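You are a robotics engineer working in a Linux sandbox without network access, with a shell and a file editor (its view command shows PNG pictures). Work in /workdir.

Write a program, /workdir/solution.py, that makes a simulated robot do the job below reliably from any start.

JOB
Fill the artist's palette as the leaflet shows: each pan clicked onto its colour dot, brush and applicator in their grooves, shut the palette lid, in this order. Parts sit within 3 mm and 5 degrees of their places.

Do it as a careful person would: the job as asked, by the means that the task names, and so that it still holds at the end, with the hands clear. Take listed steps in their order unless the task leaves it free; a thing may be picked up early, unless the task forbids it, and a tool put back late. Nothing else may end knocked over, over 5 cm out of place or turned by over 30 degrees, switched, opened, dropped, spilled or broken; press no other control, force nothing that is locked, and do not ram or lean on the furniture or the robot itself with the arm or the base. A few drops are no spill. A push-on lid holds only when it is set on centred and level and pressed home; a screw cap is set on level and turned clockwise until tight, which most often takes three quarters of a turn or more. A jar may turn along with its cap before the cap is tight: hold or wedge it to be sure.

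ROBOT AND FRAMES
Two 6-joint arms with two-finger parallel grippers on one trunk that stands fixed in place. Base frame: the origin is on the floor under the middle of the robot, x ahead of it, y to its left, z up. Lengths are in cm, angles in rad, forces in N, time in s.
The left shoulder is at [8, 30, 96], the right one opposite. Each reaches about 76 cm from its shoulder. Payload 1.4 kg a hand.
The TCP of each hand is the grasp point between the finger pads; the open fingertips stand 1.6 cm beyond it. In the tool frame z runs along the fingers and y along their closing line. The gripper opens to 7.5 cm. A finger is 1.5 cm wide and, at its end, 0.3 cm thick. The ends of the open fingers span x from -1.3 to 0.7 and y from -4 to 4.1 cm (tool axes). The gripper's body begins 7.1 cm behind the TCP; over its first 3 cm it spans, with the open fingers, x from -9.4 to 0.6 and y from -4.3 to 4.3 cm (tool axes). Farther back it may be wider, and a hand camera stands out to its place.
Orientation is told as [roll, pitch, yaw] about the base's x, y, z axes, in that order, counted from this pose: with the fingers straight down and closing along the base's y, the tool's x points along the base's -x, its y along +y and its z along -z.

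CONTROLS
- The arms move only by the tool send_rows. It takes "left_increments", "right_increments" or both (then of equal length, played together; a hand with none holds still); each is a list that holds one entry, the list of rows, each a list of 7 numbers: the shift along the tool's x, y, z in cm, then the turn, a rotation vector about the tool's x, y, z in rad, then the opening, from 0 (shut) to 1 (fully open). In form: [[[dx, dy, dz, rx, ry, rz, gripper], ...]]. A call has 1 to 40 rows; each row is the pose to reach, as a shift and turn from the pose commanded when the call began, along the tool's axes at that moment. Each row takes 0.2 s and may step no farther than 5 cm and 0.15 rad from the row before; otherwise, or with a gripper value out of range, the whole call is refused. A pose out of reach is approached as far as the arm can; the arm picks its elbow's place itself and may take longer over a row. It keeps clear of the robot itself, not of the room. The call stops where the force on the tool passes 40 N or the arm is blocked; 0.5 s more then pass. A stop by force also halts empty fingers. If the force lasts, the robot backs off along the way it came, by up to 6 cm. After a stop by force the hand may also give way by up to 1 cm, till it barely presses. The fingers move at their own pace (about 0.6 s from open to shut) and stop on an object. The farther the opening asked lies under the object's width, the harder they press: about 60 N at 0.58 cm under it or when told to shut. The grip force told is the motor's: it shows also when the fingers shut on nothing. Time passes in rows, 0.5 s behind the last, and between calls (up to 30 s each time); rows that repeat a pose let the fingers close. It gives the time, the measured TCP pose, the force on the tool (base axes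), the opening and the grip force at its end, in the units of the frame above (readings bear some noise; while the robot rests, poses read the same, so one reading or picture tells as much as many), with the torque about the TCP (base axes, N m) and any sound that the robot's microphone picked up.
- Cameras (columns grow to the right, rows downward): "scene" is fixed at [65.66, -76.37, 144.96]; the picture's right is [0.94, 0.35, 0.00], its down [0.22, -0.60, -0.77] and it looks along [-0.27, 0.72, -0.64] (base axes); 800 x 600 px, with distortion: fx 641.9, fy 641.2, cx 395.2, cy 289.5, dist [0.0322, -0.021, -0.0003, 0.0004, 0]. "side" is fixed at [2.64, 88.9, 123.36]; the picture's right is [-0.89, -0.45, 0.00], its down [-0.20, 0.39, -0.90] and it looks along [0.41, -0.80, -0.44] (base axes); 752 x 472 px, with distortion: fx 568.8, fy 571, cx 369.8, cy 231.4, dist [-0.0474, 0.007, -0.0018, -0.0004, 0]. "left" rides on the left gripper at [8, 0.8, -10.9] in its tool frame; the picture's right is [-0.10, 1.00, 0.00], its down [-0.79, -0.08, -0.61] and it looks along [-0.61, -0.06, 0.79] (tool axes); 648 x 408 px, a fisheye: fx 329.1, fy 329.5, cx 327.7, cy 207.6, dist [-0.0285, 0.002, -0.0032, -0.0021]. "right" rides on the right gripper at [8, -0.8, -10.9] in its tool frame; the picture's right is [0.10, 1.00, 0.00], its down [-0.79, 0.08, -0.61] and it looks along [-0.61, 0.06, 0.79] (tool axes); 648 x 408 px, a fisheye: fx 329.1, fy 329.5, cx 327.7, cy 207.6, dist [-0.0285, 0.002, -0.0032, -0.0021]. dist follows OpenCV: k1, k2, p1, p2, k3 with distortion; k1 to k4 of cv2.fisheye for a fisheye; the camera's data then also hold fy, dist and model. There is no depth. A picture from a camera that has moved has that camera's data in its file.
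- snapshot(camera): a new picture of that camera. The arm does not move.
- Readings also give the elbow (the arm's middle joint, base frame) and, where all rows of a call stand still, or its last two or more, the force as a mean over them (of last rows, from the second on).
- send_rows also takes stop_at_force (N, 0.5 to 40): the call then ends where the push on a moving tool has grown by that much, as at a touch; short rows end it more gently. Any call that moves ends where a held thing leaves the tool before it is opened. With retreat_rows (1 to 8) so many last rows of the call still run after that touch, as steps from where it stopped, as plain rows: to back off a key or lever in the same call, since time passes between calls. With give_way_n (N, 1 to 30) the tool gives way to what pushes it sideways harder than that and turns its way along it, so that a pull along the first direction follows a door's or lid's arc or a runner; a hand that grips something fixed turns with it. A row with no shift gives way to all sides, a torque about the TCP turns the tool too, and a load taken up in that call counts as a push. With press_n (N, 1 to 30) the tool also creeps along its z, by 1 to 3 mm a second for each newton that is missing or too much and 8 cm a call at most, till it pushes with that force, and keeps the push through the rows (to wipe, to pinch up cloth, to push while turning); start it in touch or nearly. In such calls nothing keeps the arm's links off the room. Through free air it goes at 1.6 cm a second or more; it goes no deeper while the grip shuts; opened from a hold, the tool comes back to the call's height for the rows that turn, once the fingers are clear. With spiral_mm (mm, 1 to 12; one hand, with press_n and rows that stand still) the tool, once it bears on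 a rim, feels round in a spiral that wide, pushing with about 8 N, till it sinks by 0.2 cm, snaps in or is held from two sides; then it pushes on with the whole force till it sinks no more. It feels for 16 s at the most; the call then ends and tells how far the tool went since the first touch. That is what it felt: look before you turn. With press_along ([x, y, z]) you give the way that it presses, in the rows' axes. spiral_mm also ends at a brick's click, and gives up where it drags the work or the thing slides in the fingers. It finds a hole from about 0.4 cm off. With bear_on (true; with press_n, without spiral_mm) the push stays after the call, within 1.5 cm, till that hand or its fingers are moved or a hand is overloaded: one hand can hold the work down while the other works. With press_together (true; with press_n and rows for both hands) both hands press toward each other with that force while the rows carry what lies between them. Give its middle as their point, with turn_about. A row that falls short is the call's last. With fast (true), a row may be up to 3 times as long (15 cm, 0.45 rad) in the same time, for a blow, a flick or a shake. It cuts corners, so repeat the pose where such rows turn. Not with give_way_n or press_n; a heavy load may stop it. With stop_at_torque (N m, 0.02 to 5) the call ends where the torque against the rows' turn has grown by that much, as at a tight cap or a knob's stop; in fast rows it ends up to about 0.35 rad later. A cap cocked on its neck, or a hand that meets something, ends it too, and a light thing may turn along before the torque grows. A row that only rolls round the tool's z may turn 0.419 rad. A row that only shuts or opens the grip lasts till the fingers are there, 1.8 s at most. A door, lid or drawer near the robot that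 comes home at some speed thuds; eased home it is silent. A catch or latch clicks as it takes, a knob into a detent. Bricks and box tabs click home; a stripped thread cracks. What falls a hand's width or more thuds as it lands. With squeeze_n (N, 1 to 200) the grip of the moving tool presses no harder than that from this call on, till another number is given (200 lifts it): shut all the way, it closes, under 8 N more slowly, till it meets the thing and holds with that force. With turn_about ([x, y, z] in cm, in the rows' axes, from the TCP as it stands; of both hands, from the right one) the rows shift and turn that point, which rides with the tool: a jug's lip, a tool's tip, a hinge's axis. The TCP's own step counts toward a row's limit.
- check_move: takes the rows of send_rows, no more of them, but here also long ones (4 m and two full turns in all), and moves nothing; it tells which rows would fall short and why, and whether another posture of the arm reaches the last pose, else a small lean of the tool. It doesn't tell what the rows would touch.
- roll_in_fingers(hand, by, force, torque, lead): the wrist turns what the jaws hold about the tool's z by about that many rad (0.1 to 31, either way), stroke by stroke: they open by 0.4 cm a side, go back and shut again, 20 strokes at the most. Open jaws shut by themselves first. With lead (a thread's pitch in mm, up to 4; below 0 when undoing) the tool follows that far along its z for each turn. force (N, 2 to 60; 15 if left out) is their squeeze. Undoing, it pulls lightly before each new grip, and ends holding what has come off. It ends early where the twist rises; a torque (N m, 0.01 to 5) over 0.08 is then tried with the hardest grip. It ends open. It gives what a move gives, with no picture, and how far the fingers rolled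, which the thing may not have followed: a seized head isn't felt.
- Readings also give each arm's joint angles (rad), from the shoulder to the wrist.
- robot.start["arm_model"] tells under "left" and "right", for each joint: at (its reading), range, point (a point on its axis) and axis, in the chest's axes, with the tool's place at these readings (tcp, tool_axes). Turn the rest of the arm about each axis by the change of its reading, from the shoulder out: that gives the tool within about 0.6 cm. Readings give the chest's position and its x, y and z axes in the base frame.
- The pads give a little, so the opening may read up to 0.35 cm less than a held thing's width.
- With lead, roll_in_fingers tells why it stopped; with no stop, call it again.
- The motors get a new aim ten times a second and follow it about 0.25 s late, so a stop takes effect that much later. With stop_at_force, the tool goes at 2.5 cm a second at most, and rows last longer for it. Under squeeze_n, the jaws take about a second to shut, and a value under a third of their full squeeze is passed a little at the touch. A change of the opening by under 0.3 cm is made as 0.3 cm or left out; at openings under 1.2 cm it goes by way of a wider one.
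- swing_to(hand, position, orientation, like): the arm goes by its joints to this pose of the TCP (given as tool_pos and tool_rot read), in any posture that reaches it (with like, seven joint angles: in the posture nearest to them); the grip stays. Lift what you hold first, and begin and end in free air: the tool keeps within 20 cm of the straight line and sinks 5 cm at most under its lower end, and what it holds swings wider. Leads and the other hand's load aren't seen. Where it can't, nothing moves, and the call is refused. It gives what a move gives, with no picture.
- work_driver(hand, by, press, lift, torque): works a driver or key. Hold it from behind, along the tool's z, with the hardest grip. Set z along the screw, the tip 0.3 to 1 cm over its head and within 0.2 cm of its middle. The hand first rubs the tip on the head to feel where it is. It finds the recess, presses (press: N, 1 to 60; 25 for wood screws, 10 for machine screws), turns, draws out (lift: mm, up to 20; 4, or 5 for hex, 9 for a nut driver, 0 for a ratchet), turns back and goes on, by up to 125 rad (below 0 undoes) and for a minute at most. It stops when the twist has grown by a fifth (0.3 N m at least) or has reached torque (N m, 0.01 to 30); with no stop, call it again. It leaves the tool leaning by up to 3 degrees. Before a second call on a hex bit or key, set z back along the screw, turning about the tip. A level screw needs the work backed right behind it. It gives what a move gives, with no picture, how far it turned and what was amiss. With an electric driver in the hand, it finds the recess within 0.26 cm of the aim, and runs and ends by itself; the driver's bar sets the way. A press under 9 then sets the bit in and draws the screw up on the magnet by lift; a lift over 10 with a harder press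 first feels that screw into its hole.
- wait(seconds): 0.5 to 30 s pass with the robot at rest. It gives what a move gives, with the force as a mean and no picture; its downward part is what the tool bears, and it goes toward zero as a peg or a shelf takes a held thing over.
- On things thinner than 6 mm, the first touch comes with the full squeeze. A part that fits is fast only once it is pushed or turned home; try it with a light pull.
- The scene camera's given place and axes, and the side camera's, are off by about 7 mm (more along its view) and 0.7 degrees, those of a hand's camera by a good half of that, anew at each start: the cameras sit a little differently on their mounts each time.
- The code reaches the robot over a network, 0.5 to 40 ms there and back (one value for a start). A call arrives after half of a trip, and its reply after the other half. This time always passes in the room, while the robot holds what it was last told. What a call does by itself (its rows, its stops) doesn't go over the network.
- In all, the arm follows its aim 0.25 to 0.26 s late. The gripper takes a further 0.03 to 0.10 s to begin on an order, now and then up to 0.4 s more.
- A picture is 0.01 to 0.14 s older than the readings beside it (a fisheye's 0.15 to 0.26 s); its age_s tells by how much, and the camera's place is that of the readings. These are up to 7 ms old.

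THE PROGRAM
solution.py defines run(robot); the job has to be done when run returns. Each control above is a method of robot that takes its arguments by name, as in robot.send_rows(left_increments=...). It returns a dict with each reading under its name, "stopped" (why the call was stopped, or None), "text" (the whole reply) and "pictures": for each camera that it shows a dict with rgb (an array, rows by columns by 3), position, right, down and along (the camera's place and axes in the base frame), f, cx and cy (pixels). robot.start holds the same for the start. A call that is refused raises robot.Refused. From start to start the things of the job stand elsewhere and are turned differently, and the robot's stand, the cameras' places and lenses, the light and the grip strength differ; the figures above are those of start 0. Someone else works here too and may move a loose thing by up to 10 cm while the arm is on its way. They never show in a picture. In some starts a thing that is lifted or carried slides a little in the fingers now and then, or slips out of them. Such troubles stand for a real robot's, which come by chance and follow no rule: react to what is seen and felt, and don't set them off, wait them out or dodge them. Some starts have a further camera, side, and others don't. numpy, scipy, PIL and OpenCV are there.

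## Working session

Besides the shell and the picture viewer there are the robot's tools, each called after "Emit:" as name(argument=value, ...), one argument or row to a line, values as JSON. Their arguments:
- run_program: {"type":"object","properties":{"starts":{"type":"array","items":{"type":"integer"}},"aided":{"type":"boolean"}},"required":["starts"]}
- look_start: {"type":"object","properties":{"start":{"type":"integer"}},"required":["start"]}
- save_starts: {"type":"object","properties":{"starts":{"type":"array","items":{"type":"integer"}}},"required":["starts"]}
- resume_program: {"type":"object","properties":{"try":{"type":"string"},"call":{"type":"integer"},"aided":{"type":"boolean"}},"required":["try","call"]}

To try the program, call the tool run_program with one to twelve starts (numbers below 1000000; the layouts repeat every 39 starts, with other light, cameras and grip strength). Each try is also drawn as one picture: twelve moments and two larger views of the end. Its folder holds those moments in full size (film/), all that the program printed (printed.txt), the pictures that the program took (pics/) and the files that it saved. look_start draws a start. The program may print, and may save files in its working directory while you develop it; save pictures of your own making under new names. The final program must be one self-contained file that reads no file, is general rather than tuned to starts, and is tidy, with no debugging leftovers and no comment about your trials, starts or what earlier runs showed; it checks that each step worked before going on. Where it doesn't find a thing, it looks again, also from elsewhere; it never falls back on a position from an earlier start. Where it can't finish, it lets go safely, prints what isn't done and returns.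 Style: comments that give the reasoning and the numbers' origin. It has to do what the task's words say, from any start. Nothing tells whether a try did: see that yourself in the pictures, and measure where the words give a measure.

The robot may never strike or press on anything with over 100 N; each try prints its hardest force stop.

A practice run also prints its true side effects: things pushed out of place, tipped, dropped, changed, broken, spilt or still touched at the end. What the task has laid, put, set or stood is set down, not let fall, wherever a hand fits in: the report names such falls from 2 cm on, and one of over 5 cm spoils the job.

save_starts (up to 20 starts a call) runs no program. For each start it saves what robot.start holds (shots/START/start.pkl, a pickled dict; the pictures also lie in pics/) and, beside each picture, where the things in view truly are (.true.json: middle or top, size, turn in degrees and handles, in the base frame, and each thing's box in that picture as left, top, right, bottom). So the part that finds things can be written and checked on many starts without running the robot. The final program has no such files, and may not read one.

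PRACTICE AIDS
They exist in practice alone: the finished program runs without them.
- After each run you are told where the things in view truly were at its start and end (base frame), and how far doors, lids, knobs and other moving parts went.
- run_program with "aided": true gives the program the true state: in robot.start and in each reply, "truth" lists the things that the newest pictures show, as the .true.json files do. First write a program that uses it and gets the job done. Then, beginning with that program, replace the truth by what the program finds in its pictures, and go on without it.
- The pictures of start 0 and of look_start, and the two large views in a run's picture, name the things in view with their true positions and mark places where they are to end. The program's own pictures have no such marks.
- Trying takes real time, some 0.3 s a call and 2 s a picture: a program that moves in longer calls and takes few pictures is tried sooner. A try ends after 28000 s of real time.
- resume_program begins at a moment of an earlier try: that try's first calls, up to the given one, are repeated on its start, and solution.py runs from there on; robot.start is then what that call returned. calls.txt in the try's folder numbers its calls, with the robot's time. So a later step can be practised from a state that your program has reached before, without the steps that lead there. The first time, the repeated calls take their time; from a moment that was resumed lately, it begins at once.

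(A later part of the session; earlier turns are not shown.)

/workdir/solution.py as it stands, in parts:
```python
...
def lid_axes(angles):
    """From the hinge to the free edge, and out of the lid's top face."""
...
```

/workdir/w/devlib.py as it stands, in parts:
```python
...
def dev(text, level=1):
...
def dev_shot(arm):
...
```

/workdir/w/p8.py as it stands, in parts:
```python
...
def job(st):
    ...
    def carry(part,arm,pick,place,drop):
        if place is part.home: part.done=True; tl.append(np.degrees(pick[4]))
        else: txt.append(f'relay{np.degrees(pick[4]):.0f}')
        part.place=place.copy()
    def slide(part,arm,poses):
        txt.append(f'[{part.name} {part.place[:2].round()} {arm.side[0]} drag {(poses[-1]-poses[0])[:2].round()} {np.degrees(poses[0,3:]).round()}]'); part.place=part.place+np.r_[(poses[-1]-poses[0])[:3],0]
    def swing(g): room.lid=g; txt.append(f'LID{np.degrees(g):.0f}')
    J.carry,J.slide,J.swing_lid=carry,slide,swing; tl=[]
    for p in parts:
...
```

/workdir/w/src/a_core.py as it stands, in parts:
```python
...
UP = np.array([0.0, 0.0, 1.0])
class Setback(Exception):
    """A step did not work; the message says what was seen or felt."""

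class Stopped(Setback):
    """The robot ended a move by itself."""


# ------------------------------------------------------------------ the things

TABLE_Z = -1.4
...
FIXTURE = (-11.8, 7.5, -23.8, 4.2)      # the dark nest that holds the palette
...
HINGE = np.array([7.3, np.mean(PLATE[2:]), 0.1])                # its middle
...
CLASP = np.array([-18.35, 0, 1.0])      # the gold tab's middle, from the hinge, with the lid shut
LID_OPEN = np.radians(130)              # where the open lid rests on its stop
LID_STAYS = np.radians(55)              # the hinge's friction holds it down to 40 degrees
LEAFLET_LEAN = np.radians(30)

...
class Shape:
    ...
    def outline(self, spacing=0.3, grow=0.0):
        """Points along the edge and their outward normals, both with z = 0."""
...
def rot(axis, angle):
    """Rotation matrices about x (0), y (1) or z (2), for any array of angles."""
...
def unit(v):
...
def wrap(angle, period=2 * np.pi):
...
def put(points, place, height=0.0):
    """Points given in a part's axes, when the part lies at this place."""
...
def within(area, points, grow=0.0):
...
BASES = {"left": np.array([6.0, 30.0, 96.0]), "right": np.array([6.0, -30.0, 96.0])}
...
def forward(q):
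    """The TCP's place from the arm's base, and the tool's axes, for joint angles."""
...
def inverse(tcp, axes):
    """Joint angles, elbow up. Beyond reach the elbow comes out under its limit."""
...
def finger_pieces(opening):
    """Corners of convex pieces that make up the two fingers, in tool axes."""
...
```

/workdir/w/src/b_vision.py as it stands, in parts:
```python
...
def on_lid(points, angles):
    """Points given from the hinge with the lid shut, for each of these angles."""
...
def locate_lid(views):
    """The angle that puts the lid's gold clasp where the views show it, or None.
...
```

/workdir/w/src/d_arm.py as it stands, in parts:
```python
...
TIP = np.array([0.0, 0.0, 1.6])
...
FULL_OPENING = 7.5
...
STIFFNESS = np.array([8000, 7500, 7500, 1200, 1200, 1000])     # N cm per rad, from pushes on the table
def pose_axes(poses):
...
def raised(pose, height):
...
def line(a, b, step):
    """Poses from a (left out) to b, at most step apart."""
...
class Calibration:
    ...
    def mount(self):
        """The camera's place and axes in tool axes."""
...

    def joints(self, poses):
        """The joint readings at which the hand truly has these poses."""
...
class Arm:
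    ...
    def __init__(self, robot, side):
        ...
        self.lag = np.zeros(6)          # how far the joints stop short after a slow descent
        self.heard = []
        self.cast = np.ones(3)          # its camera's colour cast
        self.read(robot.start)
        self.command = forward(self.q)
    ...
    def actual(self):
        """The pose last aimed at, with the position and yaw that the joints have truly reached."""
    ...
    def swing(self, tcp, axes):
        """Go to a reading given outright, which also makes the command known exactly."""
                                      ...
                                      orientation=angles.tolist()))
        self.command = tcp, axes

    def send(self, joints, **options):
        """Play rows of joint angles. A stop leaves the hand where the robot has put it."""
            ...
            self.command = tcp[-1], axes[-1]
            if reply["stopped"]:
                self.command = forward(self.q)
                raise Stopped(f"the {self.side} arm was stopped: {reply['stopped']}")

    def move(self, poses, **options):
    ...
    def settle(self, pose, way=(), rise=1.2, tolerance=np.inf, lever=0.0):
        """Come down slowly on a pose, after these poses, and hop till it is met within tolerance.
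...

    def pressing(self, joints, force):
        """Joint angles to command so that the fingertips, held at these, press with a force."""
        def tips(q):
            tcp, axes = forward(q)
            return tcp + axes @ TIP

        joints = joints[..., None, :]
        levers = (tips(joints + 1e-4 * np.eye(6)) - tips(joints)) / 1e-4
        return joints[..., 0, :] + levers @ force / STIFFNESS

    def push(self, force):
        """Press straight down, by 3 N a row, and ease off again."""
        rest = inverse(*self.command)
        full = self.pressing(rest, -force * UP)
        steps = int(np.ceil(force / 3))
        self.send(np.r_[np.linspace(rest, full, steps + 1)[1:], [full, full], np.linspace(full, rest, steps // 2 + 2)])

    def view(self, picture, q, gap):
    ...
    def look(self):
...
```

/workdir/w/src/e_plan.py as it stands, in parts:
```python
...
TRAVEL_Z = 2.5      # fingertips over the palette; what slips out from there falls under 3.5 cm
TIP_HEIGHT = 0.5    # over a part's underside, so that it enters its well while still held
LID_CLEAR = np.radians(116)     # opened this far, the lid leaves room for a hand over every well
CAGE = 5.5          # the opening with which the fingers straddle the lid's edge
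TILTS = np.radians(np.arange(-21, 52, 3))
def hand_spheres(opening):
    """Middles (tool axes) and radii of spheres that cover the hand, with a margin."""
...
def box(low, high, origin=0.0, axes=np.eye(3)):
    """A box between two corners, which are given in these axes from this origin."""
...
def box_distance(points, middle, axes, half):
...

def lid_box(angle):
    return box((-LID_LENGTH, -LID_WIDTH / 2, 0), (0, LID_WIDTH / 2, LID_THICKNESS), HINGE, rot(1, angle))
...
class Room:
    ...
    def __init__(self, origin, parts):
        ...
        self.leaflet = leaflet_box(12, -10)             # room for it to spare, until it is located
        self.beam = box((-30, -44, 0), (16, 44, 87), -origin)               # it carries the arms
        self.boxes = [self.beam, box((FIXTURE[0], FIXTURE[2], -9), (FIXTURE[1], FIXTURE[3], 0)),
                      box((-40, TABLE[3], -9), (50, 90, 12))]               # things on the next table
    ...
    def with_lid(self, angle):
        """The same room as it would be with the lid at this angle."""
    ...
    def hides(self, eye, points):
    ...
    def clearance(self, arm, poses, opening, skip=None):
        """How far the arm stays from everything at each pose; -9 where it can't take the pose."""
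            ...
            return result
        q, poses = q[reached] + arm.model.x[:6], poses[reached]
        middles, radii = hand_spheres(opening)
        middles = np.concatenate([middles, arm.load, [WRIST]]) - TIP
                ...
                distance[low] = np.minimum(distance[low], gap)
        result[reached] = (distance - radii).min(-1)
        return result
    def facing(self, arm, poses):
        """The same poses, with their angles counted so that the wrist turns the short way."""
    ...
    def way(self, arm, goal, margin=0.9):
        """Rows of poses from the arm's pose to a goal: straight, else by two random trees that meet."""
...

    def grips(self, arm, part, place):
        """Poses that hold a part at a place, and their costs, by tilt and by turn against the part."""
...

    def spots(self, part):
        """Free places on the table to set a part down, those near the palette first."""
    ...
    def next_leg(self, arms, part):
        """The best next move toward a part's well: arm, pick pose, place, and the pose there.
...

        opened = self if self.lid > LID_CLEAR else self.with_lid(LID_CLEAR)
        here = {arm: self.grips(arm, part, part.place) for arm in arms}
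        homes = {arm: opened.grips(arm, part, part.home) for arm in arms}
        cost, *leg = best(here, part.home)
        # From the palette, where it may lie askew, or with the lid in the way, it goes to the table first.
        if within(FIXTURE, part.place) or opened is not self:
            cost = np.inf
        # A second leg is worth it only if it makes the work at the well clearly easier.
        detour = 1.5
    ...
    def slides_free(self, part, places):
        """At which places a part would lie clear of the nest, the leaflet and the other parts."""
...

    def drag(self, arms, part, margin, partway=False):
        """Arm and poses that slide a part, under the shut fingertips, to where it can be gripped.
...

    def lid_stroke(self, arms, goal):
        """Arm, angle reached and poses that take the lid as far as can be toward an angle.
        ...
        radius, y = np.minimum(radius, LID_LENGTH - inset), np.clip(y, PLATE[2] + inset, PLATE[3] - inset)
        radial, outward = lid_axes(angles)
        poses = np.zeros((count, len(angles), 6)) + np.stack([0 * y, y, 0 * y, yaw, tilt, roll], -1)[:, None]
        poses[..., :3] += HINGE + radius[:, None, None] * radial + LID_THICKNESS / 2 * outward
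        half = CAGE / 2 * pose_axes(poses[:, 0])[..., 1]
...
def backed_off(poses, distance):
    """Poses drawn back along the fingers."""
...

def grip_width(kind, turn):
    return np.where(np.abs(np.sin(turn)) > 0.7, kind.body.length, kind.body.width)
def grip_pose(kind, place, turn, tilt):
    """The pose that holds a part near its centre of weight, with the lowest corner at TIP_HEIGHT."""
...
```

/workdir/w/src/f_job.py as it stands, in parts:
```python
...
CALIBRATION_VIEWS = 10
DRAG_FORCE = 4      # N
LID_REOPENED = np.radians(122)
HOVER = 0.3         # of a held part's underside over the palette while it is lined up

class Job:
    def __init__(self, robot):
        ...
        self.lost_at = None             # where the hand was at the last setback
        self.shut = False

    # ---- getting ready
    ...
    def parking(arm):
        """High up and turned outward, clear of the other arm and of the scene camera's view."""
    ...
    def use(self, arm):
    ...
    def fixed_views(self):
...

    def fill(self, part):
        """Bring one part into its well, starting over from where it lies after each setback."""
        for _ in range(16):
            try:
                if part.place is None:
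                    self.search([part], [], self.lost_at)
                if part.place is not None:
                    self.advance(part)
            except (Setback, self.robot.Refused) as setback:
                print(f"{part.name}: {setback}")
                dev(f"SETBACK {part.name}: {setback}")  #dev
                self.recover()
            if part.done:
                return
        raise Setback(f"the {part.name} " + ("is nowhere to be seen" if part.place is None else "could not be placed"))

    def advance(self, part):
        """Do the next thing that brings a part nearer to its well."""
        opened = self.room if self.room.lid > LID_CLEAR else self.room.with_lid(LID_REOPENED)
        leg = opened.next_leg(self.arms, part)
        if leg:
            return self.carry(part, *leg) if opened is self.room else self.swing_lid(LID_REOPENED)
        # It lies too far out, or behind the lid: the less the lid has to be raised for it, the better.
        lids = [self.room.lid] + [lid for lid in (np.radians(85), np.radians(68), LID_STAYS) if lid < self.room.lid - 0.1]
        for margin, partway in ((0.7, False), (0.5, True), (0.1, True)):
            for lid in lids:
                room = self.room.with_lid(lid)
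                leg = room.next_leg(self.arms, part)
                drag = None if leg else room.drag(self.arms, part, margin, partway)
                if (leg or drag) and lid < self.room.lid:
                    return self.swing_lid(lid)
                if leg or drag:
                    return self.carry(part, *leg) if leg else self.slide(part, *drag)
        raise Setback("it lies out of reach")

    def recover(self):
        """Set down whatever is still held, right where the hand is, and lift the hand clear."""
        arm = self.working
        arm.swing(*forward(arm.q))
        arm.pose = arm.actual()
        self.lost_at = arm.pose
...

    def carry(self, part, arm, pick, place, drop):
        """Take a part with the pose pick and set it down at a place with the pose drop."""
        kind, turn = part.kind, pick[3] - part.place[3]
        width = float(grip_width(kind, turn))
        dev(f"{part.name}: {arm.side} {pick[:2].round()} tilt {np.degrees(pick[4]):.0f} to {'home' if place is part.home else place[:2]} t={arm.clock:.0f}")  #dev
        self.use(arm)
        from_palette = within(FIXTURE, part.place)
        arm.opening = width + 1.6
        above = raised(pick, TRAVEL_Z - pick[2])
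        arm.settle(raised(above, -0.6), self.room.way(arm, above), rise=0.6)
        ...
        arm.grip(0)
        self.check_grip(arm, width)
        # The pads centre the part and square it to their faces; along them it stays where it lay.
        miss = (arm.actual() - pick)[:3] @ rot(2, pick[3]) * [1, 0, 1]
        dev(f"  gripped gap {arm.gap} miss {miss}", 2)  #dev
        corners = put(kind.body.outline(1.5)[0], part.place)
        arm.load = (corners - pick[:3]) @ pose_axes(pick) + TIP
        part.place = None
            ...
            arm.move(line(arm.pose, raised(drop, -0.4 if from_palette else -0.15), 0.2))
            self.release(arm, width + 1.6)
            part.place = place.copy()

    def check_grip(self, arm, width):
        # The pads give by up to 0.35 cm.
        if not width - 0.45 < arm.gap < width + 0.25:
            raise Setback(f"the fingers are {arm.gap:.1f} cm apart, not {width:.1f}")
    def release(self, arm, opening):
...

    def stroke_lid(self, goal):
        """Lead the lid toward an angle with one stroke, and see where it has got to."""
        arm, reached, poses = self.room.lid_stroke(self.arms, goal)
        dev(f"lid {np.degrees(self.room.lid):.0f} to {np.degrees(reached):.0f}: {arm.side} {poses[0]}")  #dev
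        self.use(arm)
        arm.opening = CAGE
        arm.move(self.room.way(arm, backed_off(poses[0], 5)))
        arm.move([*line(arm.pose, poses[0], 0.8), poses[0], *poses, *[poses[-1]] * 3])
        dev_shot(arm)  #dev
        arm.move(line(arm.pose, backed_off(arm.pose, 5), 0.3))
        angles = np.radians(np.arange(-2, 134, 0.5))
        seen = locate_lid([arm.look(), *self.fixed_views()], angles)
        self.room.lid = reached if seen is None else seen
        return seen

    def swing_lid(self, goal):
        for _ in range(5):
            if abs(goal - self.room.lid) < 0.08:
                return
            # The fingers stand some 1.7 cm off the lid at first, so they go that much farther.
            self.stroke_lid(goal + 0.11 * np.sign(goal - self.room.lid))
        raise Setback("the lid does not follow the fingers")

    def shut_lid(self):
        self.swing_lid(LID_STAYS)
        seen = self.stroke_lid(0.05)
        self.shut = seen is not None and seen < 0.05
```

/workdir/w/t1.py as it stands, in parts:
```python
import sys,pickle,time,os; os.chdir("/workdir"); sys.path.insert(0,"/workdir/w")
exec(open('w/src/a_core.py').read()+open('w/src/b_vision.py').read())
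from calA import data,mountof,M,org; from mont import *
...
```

View /workdir/w/m.png

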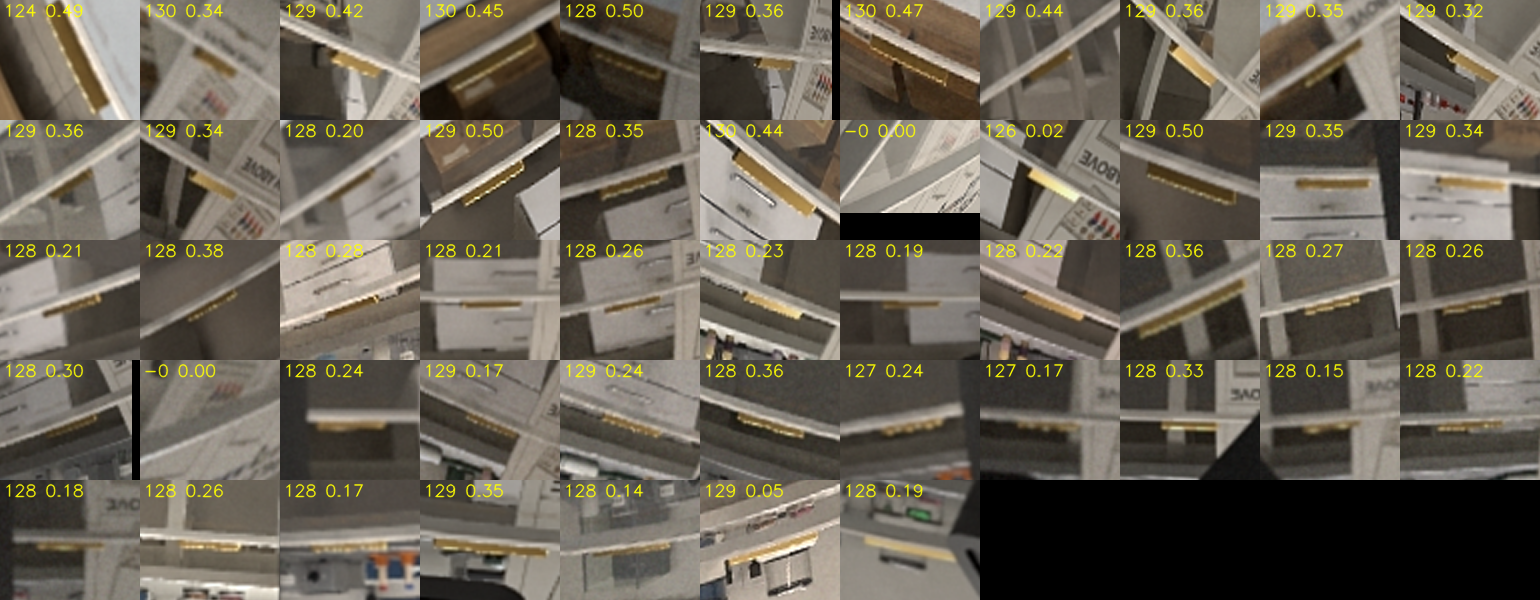

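```bash
cd /workdir/w; cat > ed.py <<'E'
from sub import *
sub('a_core.py',('''LID_STAYS = np.radians(55)              # the hinge's friction holds it down to 40 degrees
''','''LID_STAYS = np.radians([100, 85, 73, 65])       # the hinge's friction holds it from 55 to 120 degrees
'''))
sub('d_arm.py',('''        self.heard = []
''','''        self.heard = []
        self.in_step = True             # whether the command below is exactly the robot's
'''),('''        self.command = tcp, axes

    def send''','''        self.command, self.in_step = (tcp, axes), True

    def send'''),
('''            if reply["stopped"]:
                self.command = forward(self.q)
                raise Stopped(f"the {self.side} arm was stopped: {reply['stopped']}")
''','''            trouble = reply["stopped"] or next((reply[key] for key in reply if "out of reach" in key), None)
            if trouble:
                self.command, self.in_step = forward(self.q), False
                raise Setback(f"the {self.side} arm did not get there: {trouble}")
'''),
('''    def pressing(self, joints, force):
        """Joint angles to command so that the fingertips, held at these, press with a force."""
        def tips(q):
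            tcp, axes = forward(q)
            return tcp + axes @ TIP

        joints = joints[..., None, :]
        levers = (tips(joints + 1e-4 * np.eye(6)) - tips(joints)) / 1e-4
        return joints[..., 0, :] + levers @ force / STIFFNESS

    def push(self, force):
        """Press straight down, by 3 N a row, and ease off again."""
        rest = inverse(*self.command)
        full = self.pressing(rest, -force * UP)
''','''    def push(self, force):
        """Press straight down, by 3 N a row, and ease off again. The joints act as springs."""
        rest = inverse(*self.command)
        tcp, axes = forward(rest + 1e-4 * np.eye(7, 6, -1))
        heights = (tcp + axes @ TIP)[:, 2]
        full = rest - force * (heights[1:] - heights[0]) / 1e-4 / STIFFNESS
'''),
('''    def joints(self, poses):''','''    def eyes(self, poses):
        """Where the camera is at these poses."""
        return poses[..., :3] + pose_axes(poses) @ (self.mount()[0] - TIP)

    def joints(self, poses):'''))
sub('a_core.py',('''class Stopped(Setback):
    """The robot ended a move by itself."""


''',''))
sub('e_plan.py',
('''LID_CLEAR = np.radians(116)     # opened this far, the lid leaves room for a hand over every well
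''','''BEAM = (-30, -44, 0), (16, 44, 87)      # corners, in the base frame, of what carries the arms
'''),
('''        self.beam = box((-30, -44, 0), (16, 44, 87), -origin)               # it carries the arms
''','''        self.whim = 0.0                                 # after setbacks, chance has a say in which grip is best
        self.beam = box(*BEAM, -origin)
'''),
('''def lid_box(angle):''','''def guard_room(side, q):
    """Room to the beam as the robot reckons it, which stops any row that leaves none.

    It goes by the readings, takes the fingers as open, and the rail's ends as 1.2 cm wider.
    """
    tcp, axes = forward(q)
    near = tcp[:, 0] < 26
    middles, radii = hand_spheres(FULL_OPENING)
    points = BASES[side] + tcp[near, None] + middles @ axes[near].transpose(0, 2, 1)
    room = np.full(len(q), np.inf)
    room[near] = (box_distance(points, *box(*BEAM)) - radii - 1.2 * (middles[:, 0] < -8)).min(-1) - 0.2
    return room


def lid_box(angle):'''),
('''        q, poses = q[reached] + arm.model.x[:6], poses[reached]
''','''        guarded = guard_room(arm.side, q[reached])
        q, poses = q[reached] + arm.model.x[:6], poses[reached]
'''),
('''        result[reached] = (distance - radii).min(-1)''','''        result[reached] = np.minimum((distance - radii).min(-1), guarded)'''),
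)
between('e_plan.py','    def grips(self','    def spots(self','''    def grips(self, arm, part, place, skew=0.0):
        """Poses that hold a part at a place, and their costs, by tilt and by turn against the part."""
        kind = part.kind
        count = 24 if kind.body.round else 4 if kind.pan else 2
        turns = np.arange(count) * 2 * np.pi / count + skew
        poses = self.facing(arm, grip_pose(kind, place, turns, TILTS[:, None]))
        costs = np.full(poses.shape[:2], np.inf)
        at_home = place is part.home
        # Askew, the pads would jam on a blusher's short sides instead of turning it.
        for width in {kind.body.width} if skew else set(grip_width(kind, turns)):
            these = grip_width(kind, turns) == width
            # In its well a part is let go with the fingertips just over the plate.
            lifts = np.array([0.1 * at_home, 1.2, max(1.2, TRAVEL_Z - place[2] - TIP_HEIGHT)])[:, None, None]
            opening = width + 0.9 if at_home else open_for(width, skew)
            room = self.clearance(arm, raised(poses[:, these], lifts), opening, part)
            costs[:, these] = np.where(room.min(0) > 0, 0.6 / (0.5 + room[1:].min(0).clip(0, 1)), np.inf)
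        costs[self.hides(arm.model.eyes(poses) + 2.2 * UP, place[:3] + [-1.5, 0, 1])] = np.inf
        # Tilt lowers the camera, whose flatter view then tells less about where things are.
        costs += (TILTS[:, None] / (0.35 if at_home else 0.7)) ** 2 + 0.15 * arm.model.joints(poses)[..., 5] ** 2
        costs += self.whim * self.random.random(costs.shape)
        if kind.body.round:
            best = np.arange(len(TILTS))[:, None], costs.argmin(1)[:, None]
            return poses[best], costs[best]
        return poses, costs

    def picks(self, arms, part, place):
        """Each arm's grips on a part, and their skew; None if there are none.

        A long part whose sides face the wrong way is gripped askew, and turns as the pads close.
        """
        for skew in (0, 0.3, -0.3, 0.55, -0.55)[:1 if part.kind.body.round else 3 if part.kind.pan else 5]:
            grips = {arm: self.grips(arm, part, place, skew) for arm in arms}
            if any(np.isfinite(costs).any() for _, costs in grips.values()):
                return grips, skew

''')
sub('e_plan.py',('''        opened = self if self.lid > LID_CLEAR else self.with_lid(LID_CLEAR)
        here = {arm: self.grips(arm, part, part.place) for arm in arms}
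        homes = {arm: opened.grips(arm, part, part.home) for arm in arms}
        cost, *leg = best(here, part.home)
        # From the palette, where it may lie askew, or with the lid in the way, it goes to the table first.
        if within(FIXTURE, part.place) or opened is not self:
            cost = np.inf
''','''        here, skew = self.picks(arms, part, part.place) or (None, 0)
        if here is None:
            return None
        homes = {arm: self.with_lid(LID_OPEN).grips(arm, part, part.home) for arm in arms}
        cost, *leg = best(here, part.home)
        # If it may sit crooked in the fingers, or the lid is in the way, it goes to the table first.
        if skew or within(FIXTURE, part.place) or self.lid < LID_OPEN:
            cost = np.inf
'''))
between('e_plan.py','    def drag(self','    def lid_stroke','''    def rake(self, arms, part, margin, partway=False):
        """Arm and poses that push a part, with a shut finger's flat side, to where it can be gripped.

        The finger may come at any slant, which reaches farther and lower than a grip does.
        With partway, a push that only brings it nearer to the palette's side will do.
        """
        starts, ways = raking_poses(part, self.random.uniform([-2.1, 0, -2.4], [2.1, 1.25, 2.4], (30000, 3)))
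        lengths = np.arange(7.0)[:, None]
        pushes = {}                     # the best for each arm, direction and length
        for arm in arms:
            fit = np.flatnonzero(self.clearance(arm, starts, 0) > 0)[:600]
            poses = starts[fit, None] + lengths * np.pad(ways[fit], ((0, 0), (0, 3)))[:, None]
            shifts = np.maximum(lengths - RAKE_GAP, 0) * ways[fit, None]
            low, high = (self.clearance(arm, raised(poses, z), 0, part) for z in (0, 1.2))
            room = np.minimum.accumulate(np.where((low > 0) & self.slides_free(part, part.place[:3] + shifts),
                                                  high, -9), 1)
            worth = room.clip(0, 1) - poses[..., 4]
            for i, length in sorted(np.argwhere(room[:, 3:] > margin) + [0, 3], key=lambda at: worth[tuple(at)]):
                direction = round(np.arctan2(ways[fit[i], 1], ways[fit[i], 0]) / 0.3)
                pushes[arm, direction, length] = arm, self.facing(arm, poses[i, :length + 1]), shifts[i, length]
        for arm, poses, shift in sorted(pushes.values(), key=lambda push: len(push[1])):
            # It must be within reach also if it stays 1 cm behind.
            if all(self.picks(arms, part, part.place + np.r_[shift - short * unit(shift), 0]) for short in (1, 0)):
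                return arm, poses

        def gain(push):
            side = np.array([4, FIXTURE[3] + 5] if push[0].side == "left" else [4, FIXTURE[2] - 5])
            return np.linalg.norm(part.place[:2] - side) - np.linalg.norm(part.place[:2] + push[2][:2] - side)

        push = max(pushes.values(), key=gain, default=None)
        return push[:2] if partway and push and gain(push) > 1.2 else None

''')
sub('e_plan.py',('''TILTS = ''','''RAKE_GAP = 0.8      # between the finger and the part as it comes down behind it
TILTS = '''),
('''def grip_width(kind, turn):''','''def raking_poses(part, angles):
    """Poses, for these hand angles, with the lower finger's flat side behind a part; and the ways they push."""
    poses = np.pad(angles, ((0, 0), (3, 0)))
    poses = poses[np.abs(pose_axes(poses)[:, 2, 1]) < 0.87]     # under 30 degrees it would ride over the part
    axes = pose_axes(poses)
    sides = -np.sign(axes[:, 2, 1])
    ways = unit(sides[:, None] * axes[..., 1] * [1, 1, 0])
    corners = np.array([finger_pieces(0)[0 if side > 0 else 4] for side in (1, -1)])[(sides < 0).astype(int)]
    corners = (corners - TIP) @ axes.transpose(0, 2, 1)
    tips, backs = corners[:, [1, 2]], corners[:, [5, 6]]
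    # The lowest corner passes 3 mm over the table; the flat side meets the part just under its top.
    poses[:, 2] = TABLE_Z + 0.3 - tips[..., 2].min(1)
    rise = TABLE_Z + part.kind.height - 0.2 - poses[:, 2, None, None] - tips[..., 2:]
    touch = np.mean(tips + np.clip(rise / (backs - tips)[..., 2:], 0, 1) * (backs - tips), 1)
    behind = np.max(-ways @ (put(part.kind.body.outline()[0], part.place) - part.place[:3]).T, 1) + RAKE_GAP
    poses[:, :2] = (part.place[:3] - behind[:, None] * ways - touch)[:, :2]
    return poses, ways


def open_for(width, skew):
    """The opening with which the fingers come down round a part: 8 mm of room a side."""
    return width + 1.6 + 2.7 * abs(skew)


def grip_width(kind, turn):'''),
('''        radial, outward = lid_axes(angles)
''','''        radial, outward = -rot(1, angles)[..., 0], rot(1, angles)[..., 2]
'''),
('''        poses[..., :3] += HINGE + radius''','''        poses[..., :3] += HINGE * [1, 0, 1] + radius'''))

sub('f_job.py',('''DRAG_FORCE = 4      # N
LID_REOPENED = np.radians(122)
''',''),('''        self.shut = False
''','''        self.troubled = False           # whether a setback has yet to be cleared up
'''))
between('f_job.py','    def fill(self','    def carry(self','''    def fill(self, part):
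        """Bring one part into its well, starting over from where it lies after each setback."""
        self.room.whim = 0.0
        vain_searches = 0
        for _ in range(20):
            try:
                self.recover()
                if part.place is None:
                    self.search([part], [], self.lost_at)
                    vain_searches += part.place is None
                else:
                    self.advance(part)
            except (Setback, self.robot.Refused) as setback:
                print(f"{part.name}: {setback}")
                dev(f"SETBACK {part.name}: {setback}")  #dev
                self.troubled = True
                self.room.whim += 0.7
            if part.done:
                return
            if vain_searches == 3:
                raise Setback(f"the {part.name} is nowhere to be seen")
        raise Setback(f"the {part.name} could not be placed")

    def advance(self, part):
        """Do the next thing that brings a part nearer to its well."""
        leg = self.room.with_lid(LID_OPEN).next_leg(self.arms, part)
        if leg:
            return self.carry(part, *leg) if self.room.lid == LID_OPEN else self.swing_lid(LID_OPEN)
        # It lies behind the lid or too far out. A grip is surer than a push, and
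        # the less the lid has to be raised for either, the better.
        rooms = [self.room] + [self.room.with_lid(lid) for lid in LID_STAYS if lid < self.room.lid - 0.1]
        for room in rooms:
            leg = room.next_leg(self.arms, part)
            if leg:
                return self.carry(part, *leg) if room is self.room else self.swing_lid(room.lid)
        for margin, partway in ((0.6, False), (0.4, True), (0.1, True)):
            for room in rooms:
                push = room.rake(self.arms, part, margin, partway)
                if push:
                    return self.rake(part, *push) if room is self.room else self.swing_lid(room.lid)
        raise Setback("it lies out of reach")

    def recover(self):
        """After a setback, set down what is still held, right where the hand is, and lift the hand clear."""
        arm = self.working
        if not self.troubled or arm is None:
            return
        self.lost_at = arm.pose = arm.actual()
        if len(arm.load) and arm.gap > 0.5:
            corners = arm.pose[:3] + (arm.load - TIP) @ pose_axes(arm.pose).T
            floor = 0 if within(FIXTURE, corners).any() else TABLE_Z
            arm.move(line(arm.pose, raised(arm.pose, min(0, floor - corners[:, 2].min())), 0.4))
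        self.release(arm, min(FULL_OPENING, arm.gap + 1))
        if not arm.in_step:
            self.use(None)
            arm.swing(*self.parking(arm))
        self.troubled = False

    def rake(self, part, arm, poses):
        """Push a part along the table. A close look comes first, lest the finger land on its rim."""
        dev(f"{part.name}: {arm.side} rakes {poses[0]} by {(poses[-1] - poses[0])[:2]} lid {np.degrees(self.room.lid):.0f}")  #dev
        before = part.place
        self.search([part], [], before)
        if part.place is None or np.linalg.norm((part.place - before)[:2]) > 0.4:
            return
        self.use(arm)
        arm.opening = 0
        arm.settle(poses[0], self.room.way(arm, raised(poses[0], 1.5)), rise=1.5, tolerance=0.2)
        dev_shot(arm)  #dev
        back = poses[-1] + 0.6 * (poses[0] - poses[1])
        part.place = part.place + np.r_[poses[-1, :3] - poses[1, :3], 0]
        arm.move([*line(poses[0], poses[-1], 0.3), poses[-1], poses[-1]])
        dev(f"  raked, tip off {(arm.actual() - arm.pose)[:3]}")  #dev
        dev_shot(arm)  #dev
        arm.move([back, *line(back, raised(back, 1.5), 0.5)])
        expected = part.place  #dev
        self.search([part], [], part.place)
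        dev(f"  part off {None if part.place is None else part.place - expected}")  #dev

''')
sub('f_job.py',('''        width = float(grip_width(kind, turn))
''','''        width, skew = float(grip_width(kind, turn)), 0 if kind.body.round else wrap(turn, np.pi / 2)
'''),('''        arm.opening = width + 1.6
''','''        arm.opening = open_for(width, skew)
'''),('''        self.check_grip(arm, width)
        # The pads''','''        self.check_grip(arm, width, skew)
        # The pads'''),
('''outline(1.5)[0], part.place)
        arm.load''','''outline(1.5)[0], part.place + [0, 0, 0, skew])
        arm.load'''),
('''            self.check_grip(arm, width)
            arm.move(line(arm.pose, raised(drop, -0.4''','''            self.check_grip(arm, width, skew)
            arm.move(line(arm.pose, raised(drop, -0.4'''),
('''            self.release(arm, width + 1.6)''','''            self.release(arm, open_for(width, skew))'''),
('''    def check_grip(self, arm, width):
        # The pads give by up to 0.35 cm.
        if not width - 0.45 < arm.gap < width + 0.25:''','''    def check_grip(self, arm, width, skew=0.0):
        # The pads give by up to 0.35 cm.
        if not width - 0.45 < arm.gap < width + 0.25 + 2 * abs(skew):'''))
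between('f_job.py','    def stroke_lid',None,'''    def stroke_lid(self, goal):
        """Lead the lid toward an angle with one stroke, and see where it has got to."""
        arm, reached, poses = self.room.lid_stroke(self.arms, goal)
        dev(f"lid {np.degrees(self.room.lid):.0f} to {np.degrees(reached):.0f}: {arm.side} {poses[0]}")  #dev
        self.use(arm)
        arm.opening = CAGE
        arm.move(self.room.way(arm, backed_off(poses[0], 5)))
        arm.move([*line(arm.pose, poses[0], 0.8), poses[0], *poses, *[poses[-1]] * 3])
        self.room.lid = reached
        dev_shot(arm)  #dev
        arm.move(line(arm.pose, backed_off(arm.pose, 5), 0.3))
        self.see_lid(arm)

    def see_lid(self, arm):
        """Find the lid's angle; if the clasp does not show, look where it should be and where it may have fallen."""
        views = [arm.look(), *self.fixed_views()]
        for angle in (self.room.lid, self.room.lid, 0, LID_OPEN, np.pi / 2, None):
            seen = locate_lid(views)
            if seen is not None:
                self.room.lid = LID_OPEN if seen > LID_OPEN - 0.1 else max(seen, 0)
                return
            if angle is not None:
                poses, sharp = self.lookouts(arm, on_lid(CLASP + np.outer([-3, 0, 3], [0, 1, 0]), angle), 3)
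                views += filter(None, [self.look_from(arm, poses[sharp.min(1).argmax()], 2)])
        raise Setback("no camera shows the lid's clasp")

    def swing_lid(self, goal):
        """Stand the lid at an angle that the hinge holds, or lay it back on its stop."""
        for _ in range(5):
            if self.room.lid < LID_STAYS[-1] / 2:
                raise Setback("the lid has fallen shut")
            if abs(goal - self.room.lid) < 0.1:
                return
            # The lid trails the middle between the fingers by 1 to 7 degrees.
            self.stroke_lid(goal - 0.06 * (goal < self.room.lid))
        raise Setback("the lid does not follow the fingers")

    def shut_lid(self):
        """Lower the lid on a finger, and draw that out when it is all but down."""
        for _ in range(4):
            try:
                self.recover()
                if self.room.lid > LID_STAYS[-1] / 2:
                    self.swing_lid(min(self.room.lid, LID_STAYS[-2]))
                    self.stroke_lid(0.05)
                else:
                    self.see_lid(self.working)
                if self.room.lid < 0.07:
                    return
            except (Setback, self.robot.Refused) as setback:
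                print(f"lid: {setback}")
                dev(f"SETBACK lid: {setback}")  #dev
                self.troubled = True
        raise Setback("the lid is not seen to be shut")
''')
E
python ed.py; cd ..; sed -i 's/J.carry,J.slide,J.swing_lid/J.carry,J.rake,J.swing_lid/; s/part.place=part.place+np.r_\[(poses\[-1\]-poses\[0\])\[:3\],0\]/part.place=part.place+np.r_[(poses[-1]-poses[1])[:3],0]/; s/ drag / rake /' w/p8.py; sed -i "s/else: txt.append(f'relay{np.degrees(pick\[4\]):.0f}')/else: txt.append(f'relay{np.degrees(pick[4]):.0f}'+('' if part.kind.body.round else f'\/{np.degrees(wrap(pick[3]-part.place[3],np.pi\/2)):.0f}'))/" w/p8.py; timeout 570 python w/p8.py 0 2 3 6 9 10 11 13 19 21 22 23 24 26 27 28 29 34 36 2>&1 | cut -c1-700
```

```text
0 4s tilt24 relay39 LID100 relay30/-0 LID130
2 8s tilt39 LID85 relay48 LID130 relay-3/0
3 7s tilt33 relay27 relay0/0 relay-6/0
6 14s tilt42 relay3 FAIL black pan [11. -3.] relay3/-0
9 3s tilt6 
10 18s tilt9 relay45 LID73 [green pan [17. -5.] l rake [-3. -0.] [-22.  29.  64.]] relay45 LID130
11 15s tilt33 relay42 relay24 FAIL blue pan [16. -6.] relay45/17 relay15/0 relay-6/-17
13 100s tilt9 FAIL cream pan [-20.   6.] LID100 relay24/0 LID130 relay-12/0
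19 7s tilt30 relay0 relay45 relay36/-0 relay33/0 relay39/17
21 6s tilt15 LID100 relay30 LID130 LID85 relay33 LID130
22 3s tilt27 LID73 relay36/-0 LID130 relay0/0
23 16s tilt33 relay39 LID100 LID85 [orange blusher [ 22. -22.] r rake [-4.  0.] [ 9. 44. 99.]] relay48/0 LID130
24 8s tilt33 LID85 relay27 LID130 relay51
26 8s tilt36 relay39 FAIL purple pan [ 21. -23.] FAIL yellow pan [ 19. -14.] relay27/-0 relay15/0
27 23s tilt30 relay3 LID65 [purple pan [ 20. -16.] l rake [-3.  2.] [  8.  42. -60.]] [purple pan [ 18. -15.] l rake [-3.  1.] [  8.  39. -66.]] [purple pan [ 16. -14.] l rake [-3.  1.] [ 21.  35. -56.]] FAIL purple pan [ 15. -13.] LID130 relay6/-0 relay0/0
28 15s tilt36 relay6 relay3 LID85 relay48 LID130 relay48/0
29 10s tilt30 relay0 FAIL pink blusher [ 21. -26.] relay51/-17 relay12/0
34 8s tilt33 LID85 relay48 LID130
36 8s tilt39 LID73 relay51 LID130 relay21/-0 relay42/0 relay0/0
```

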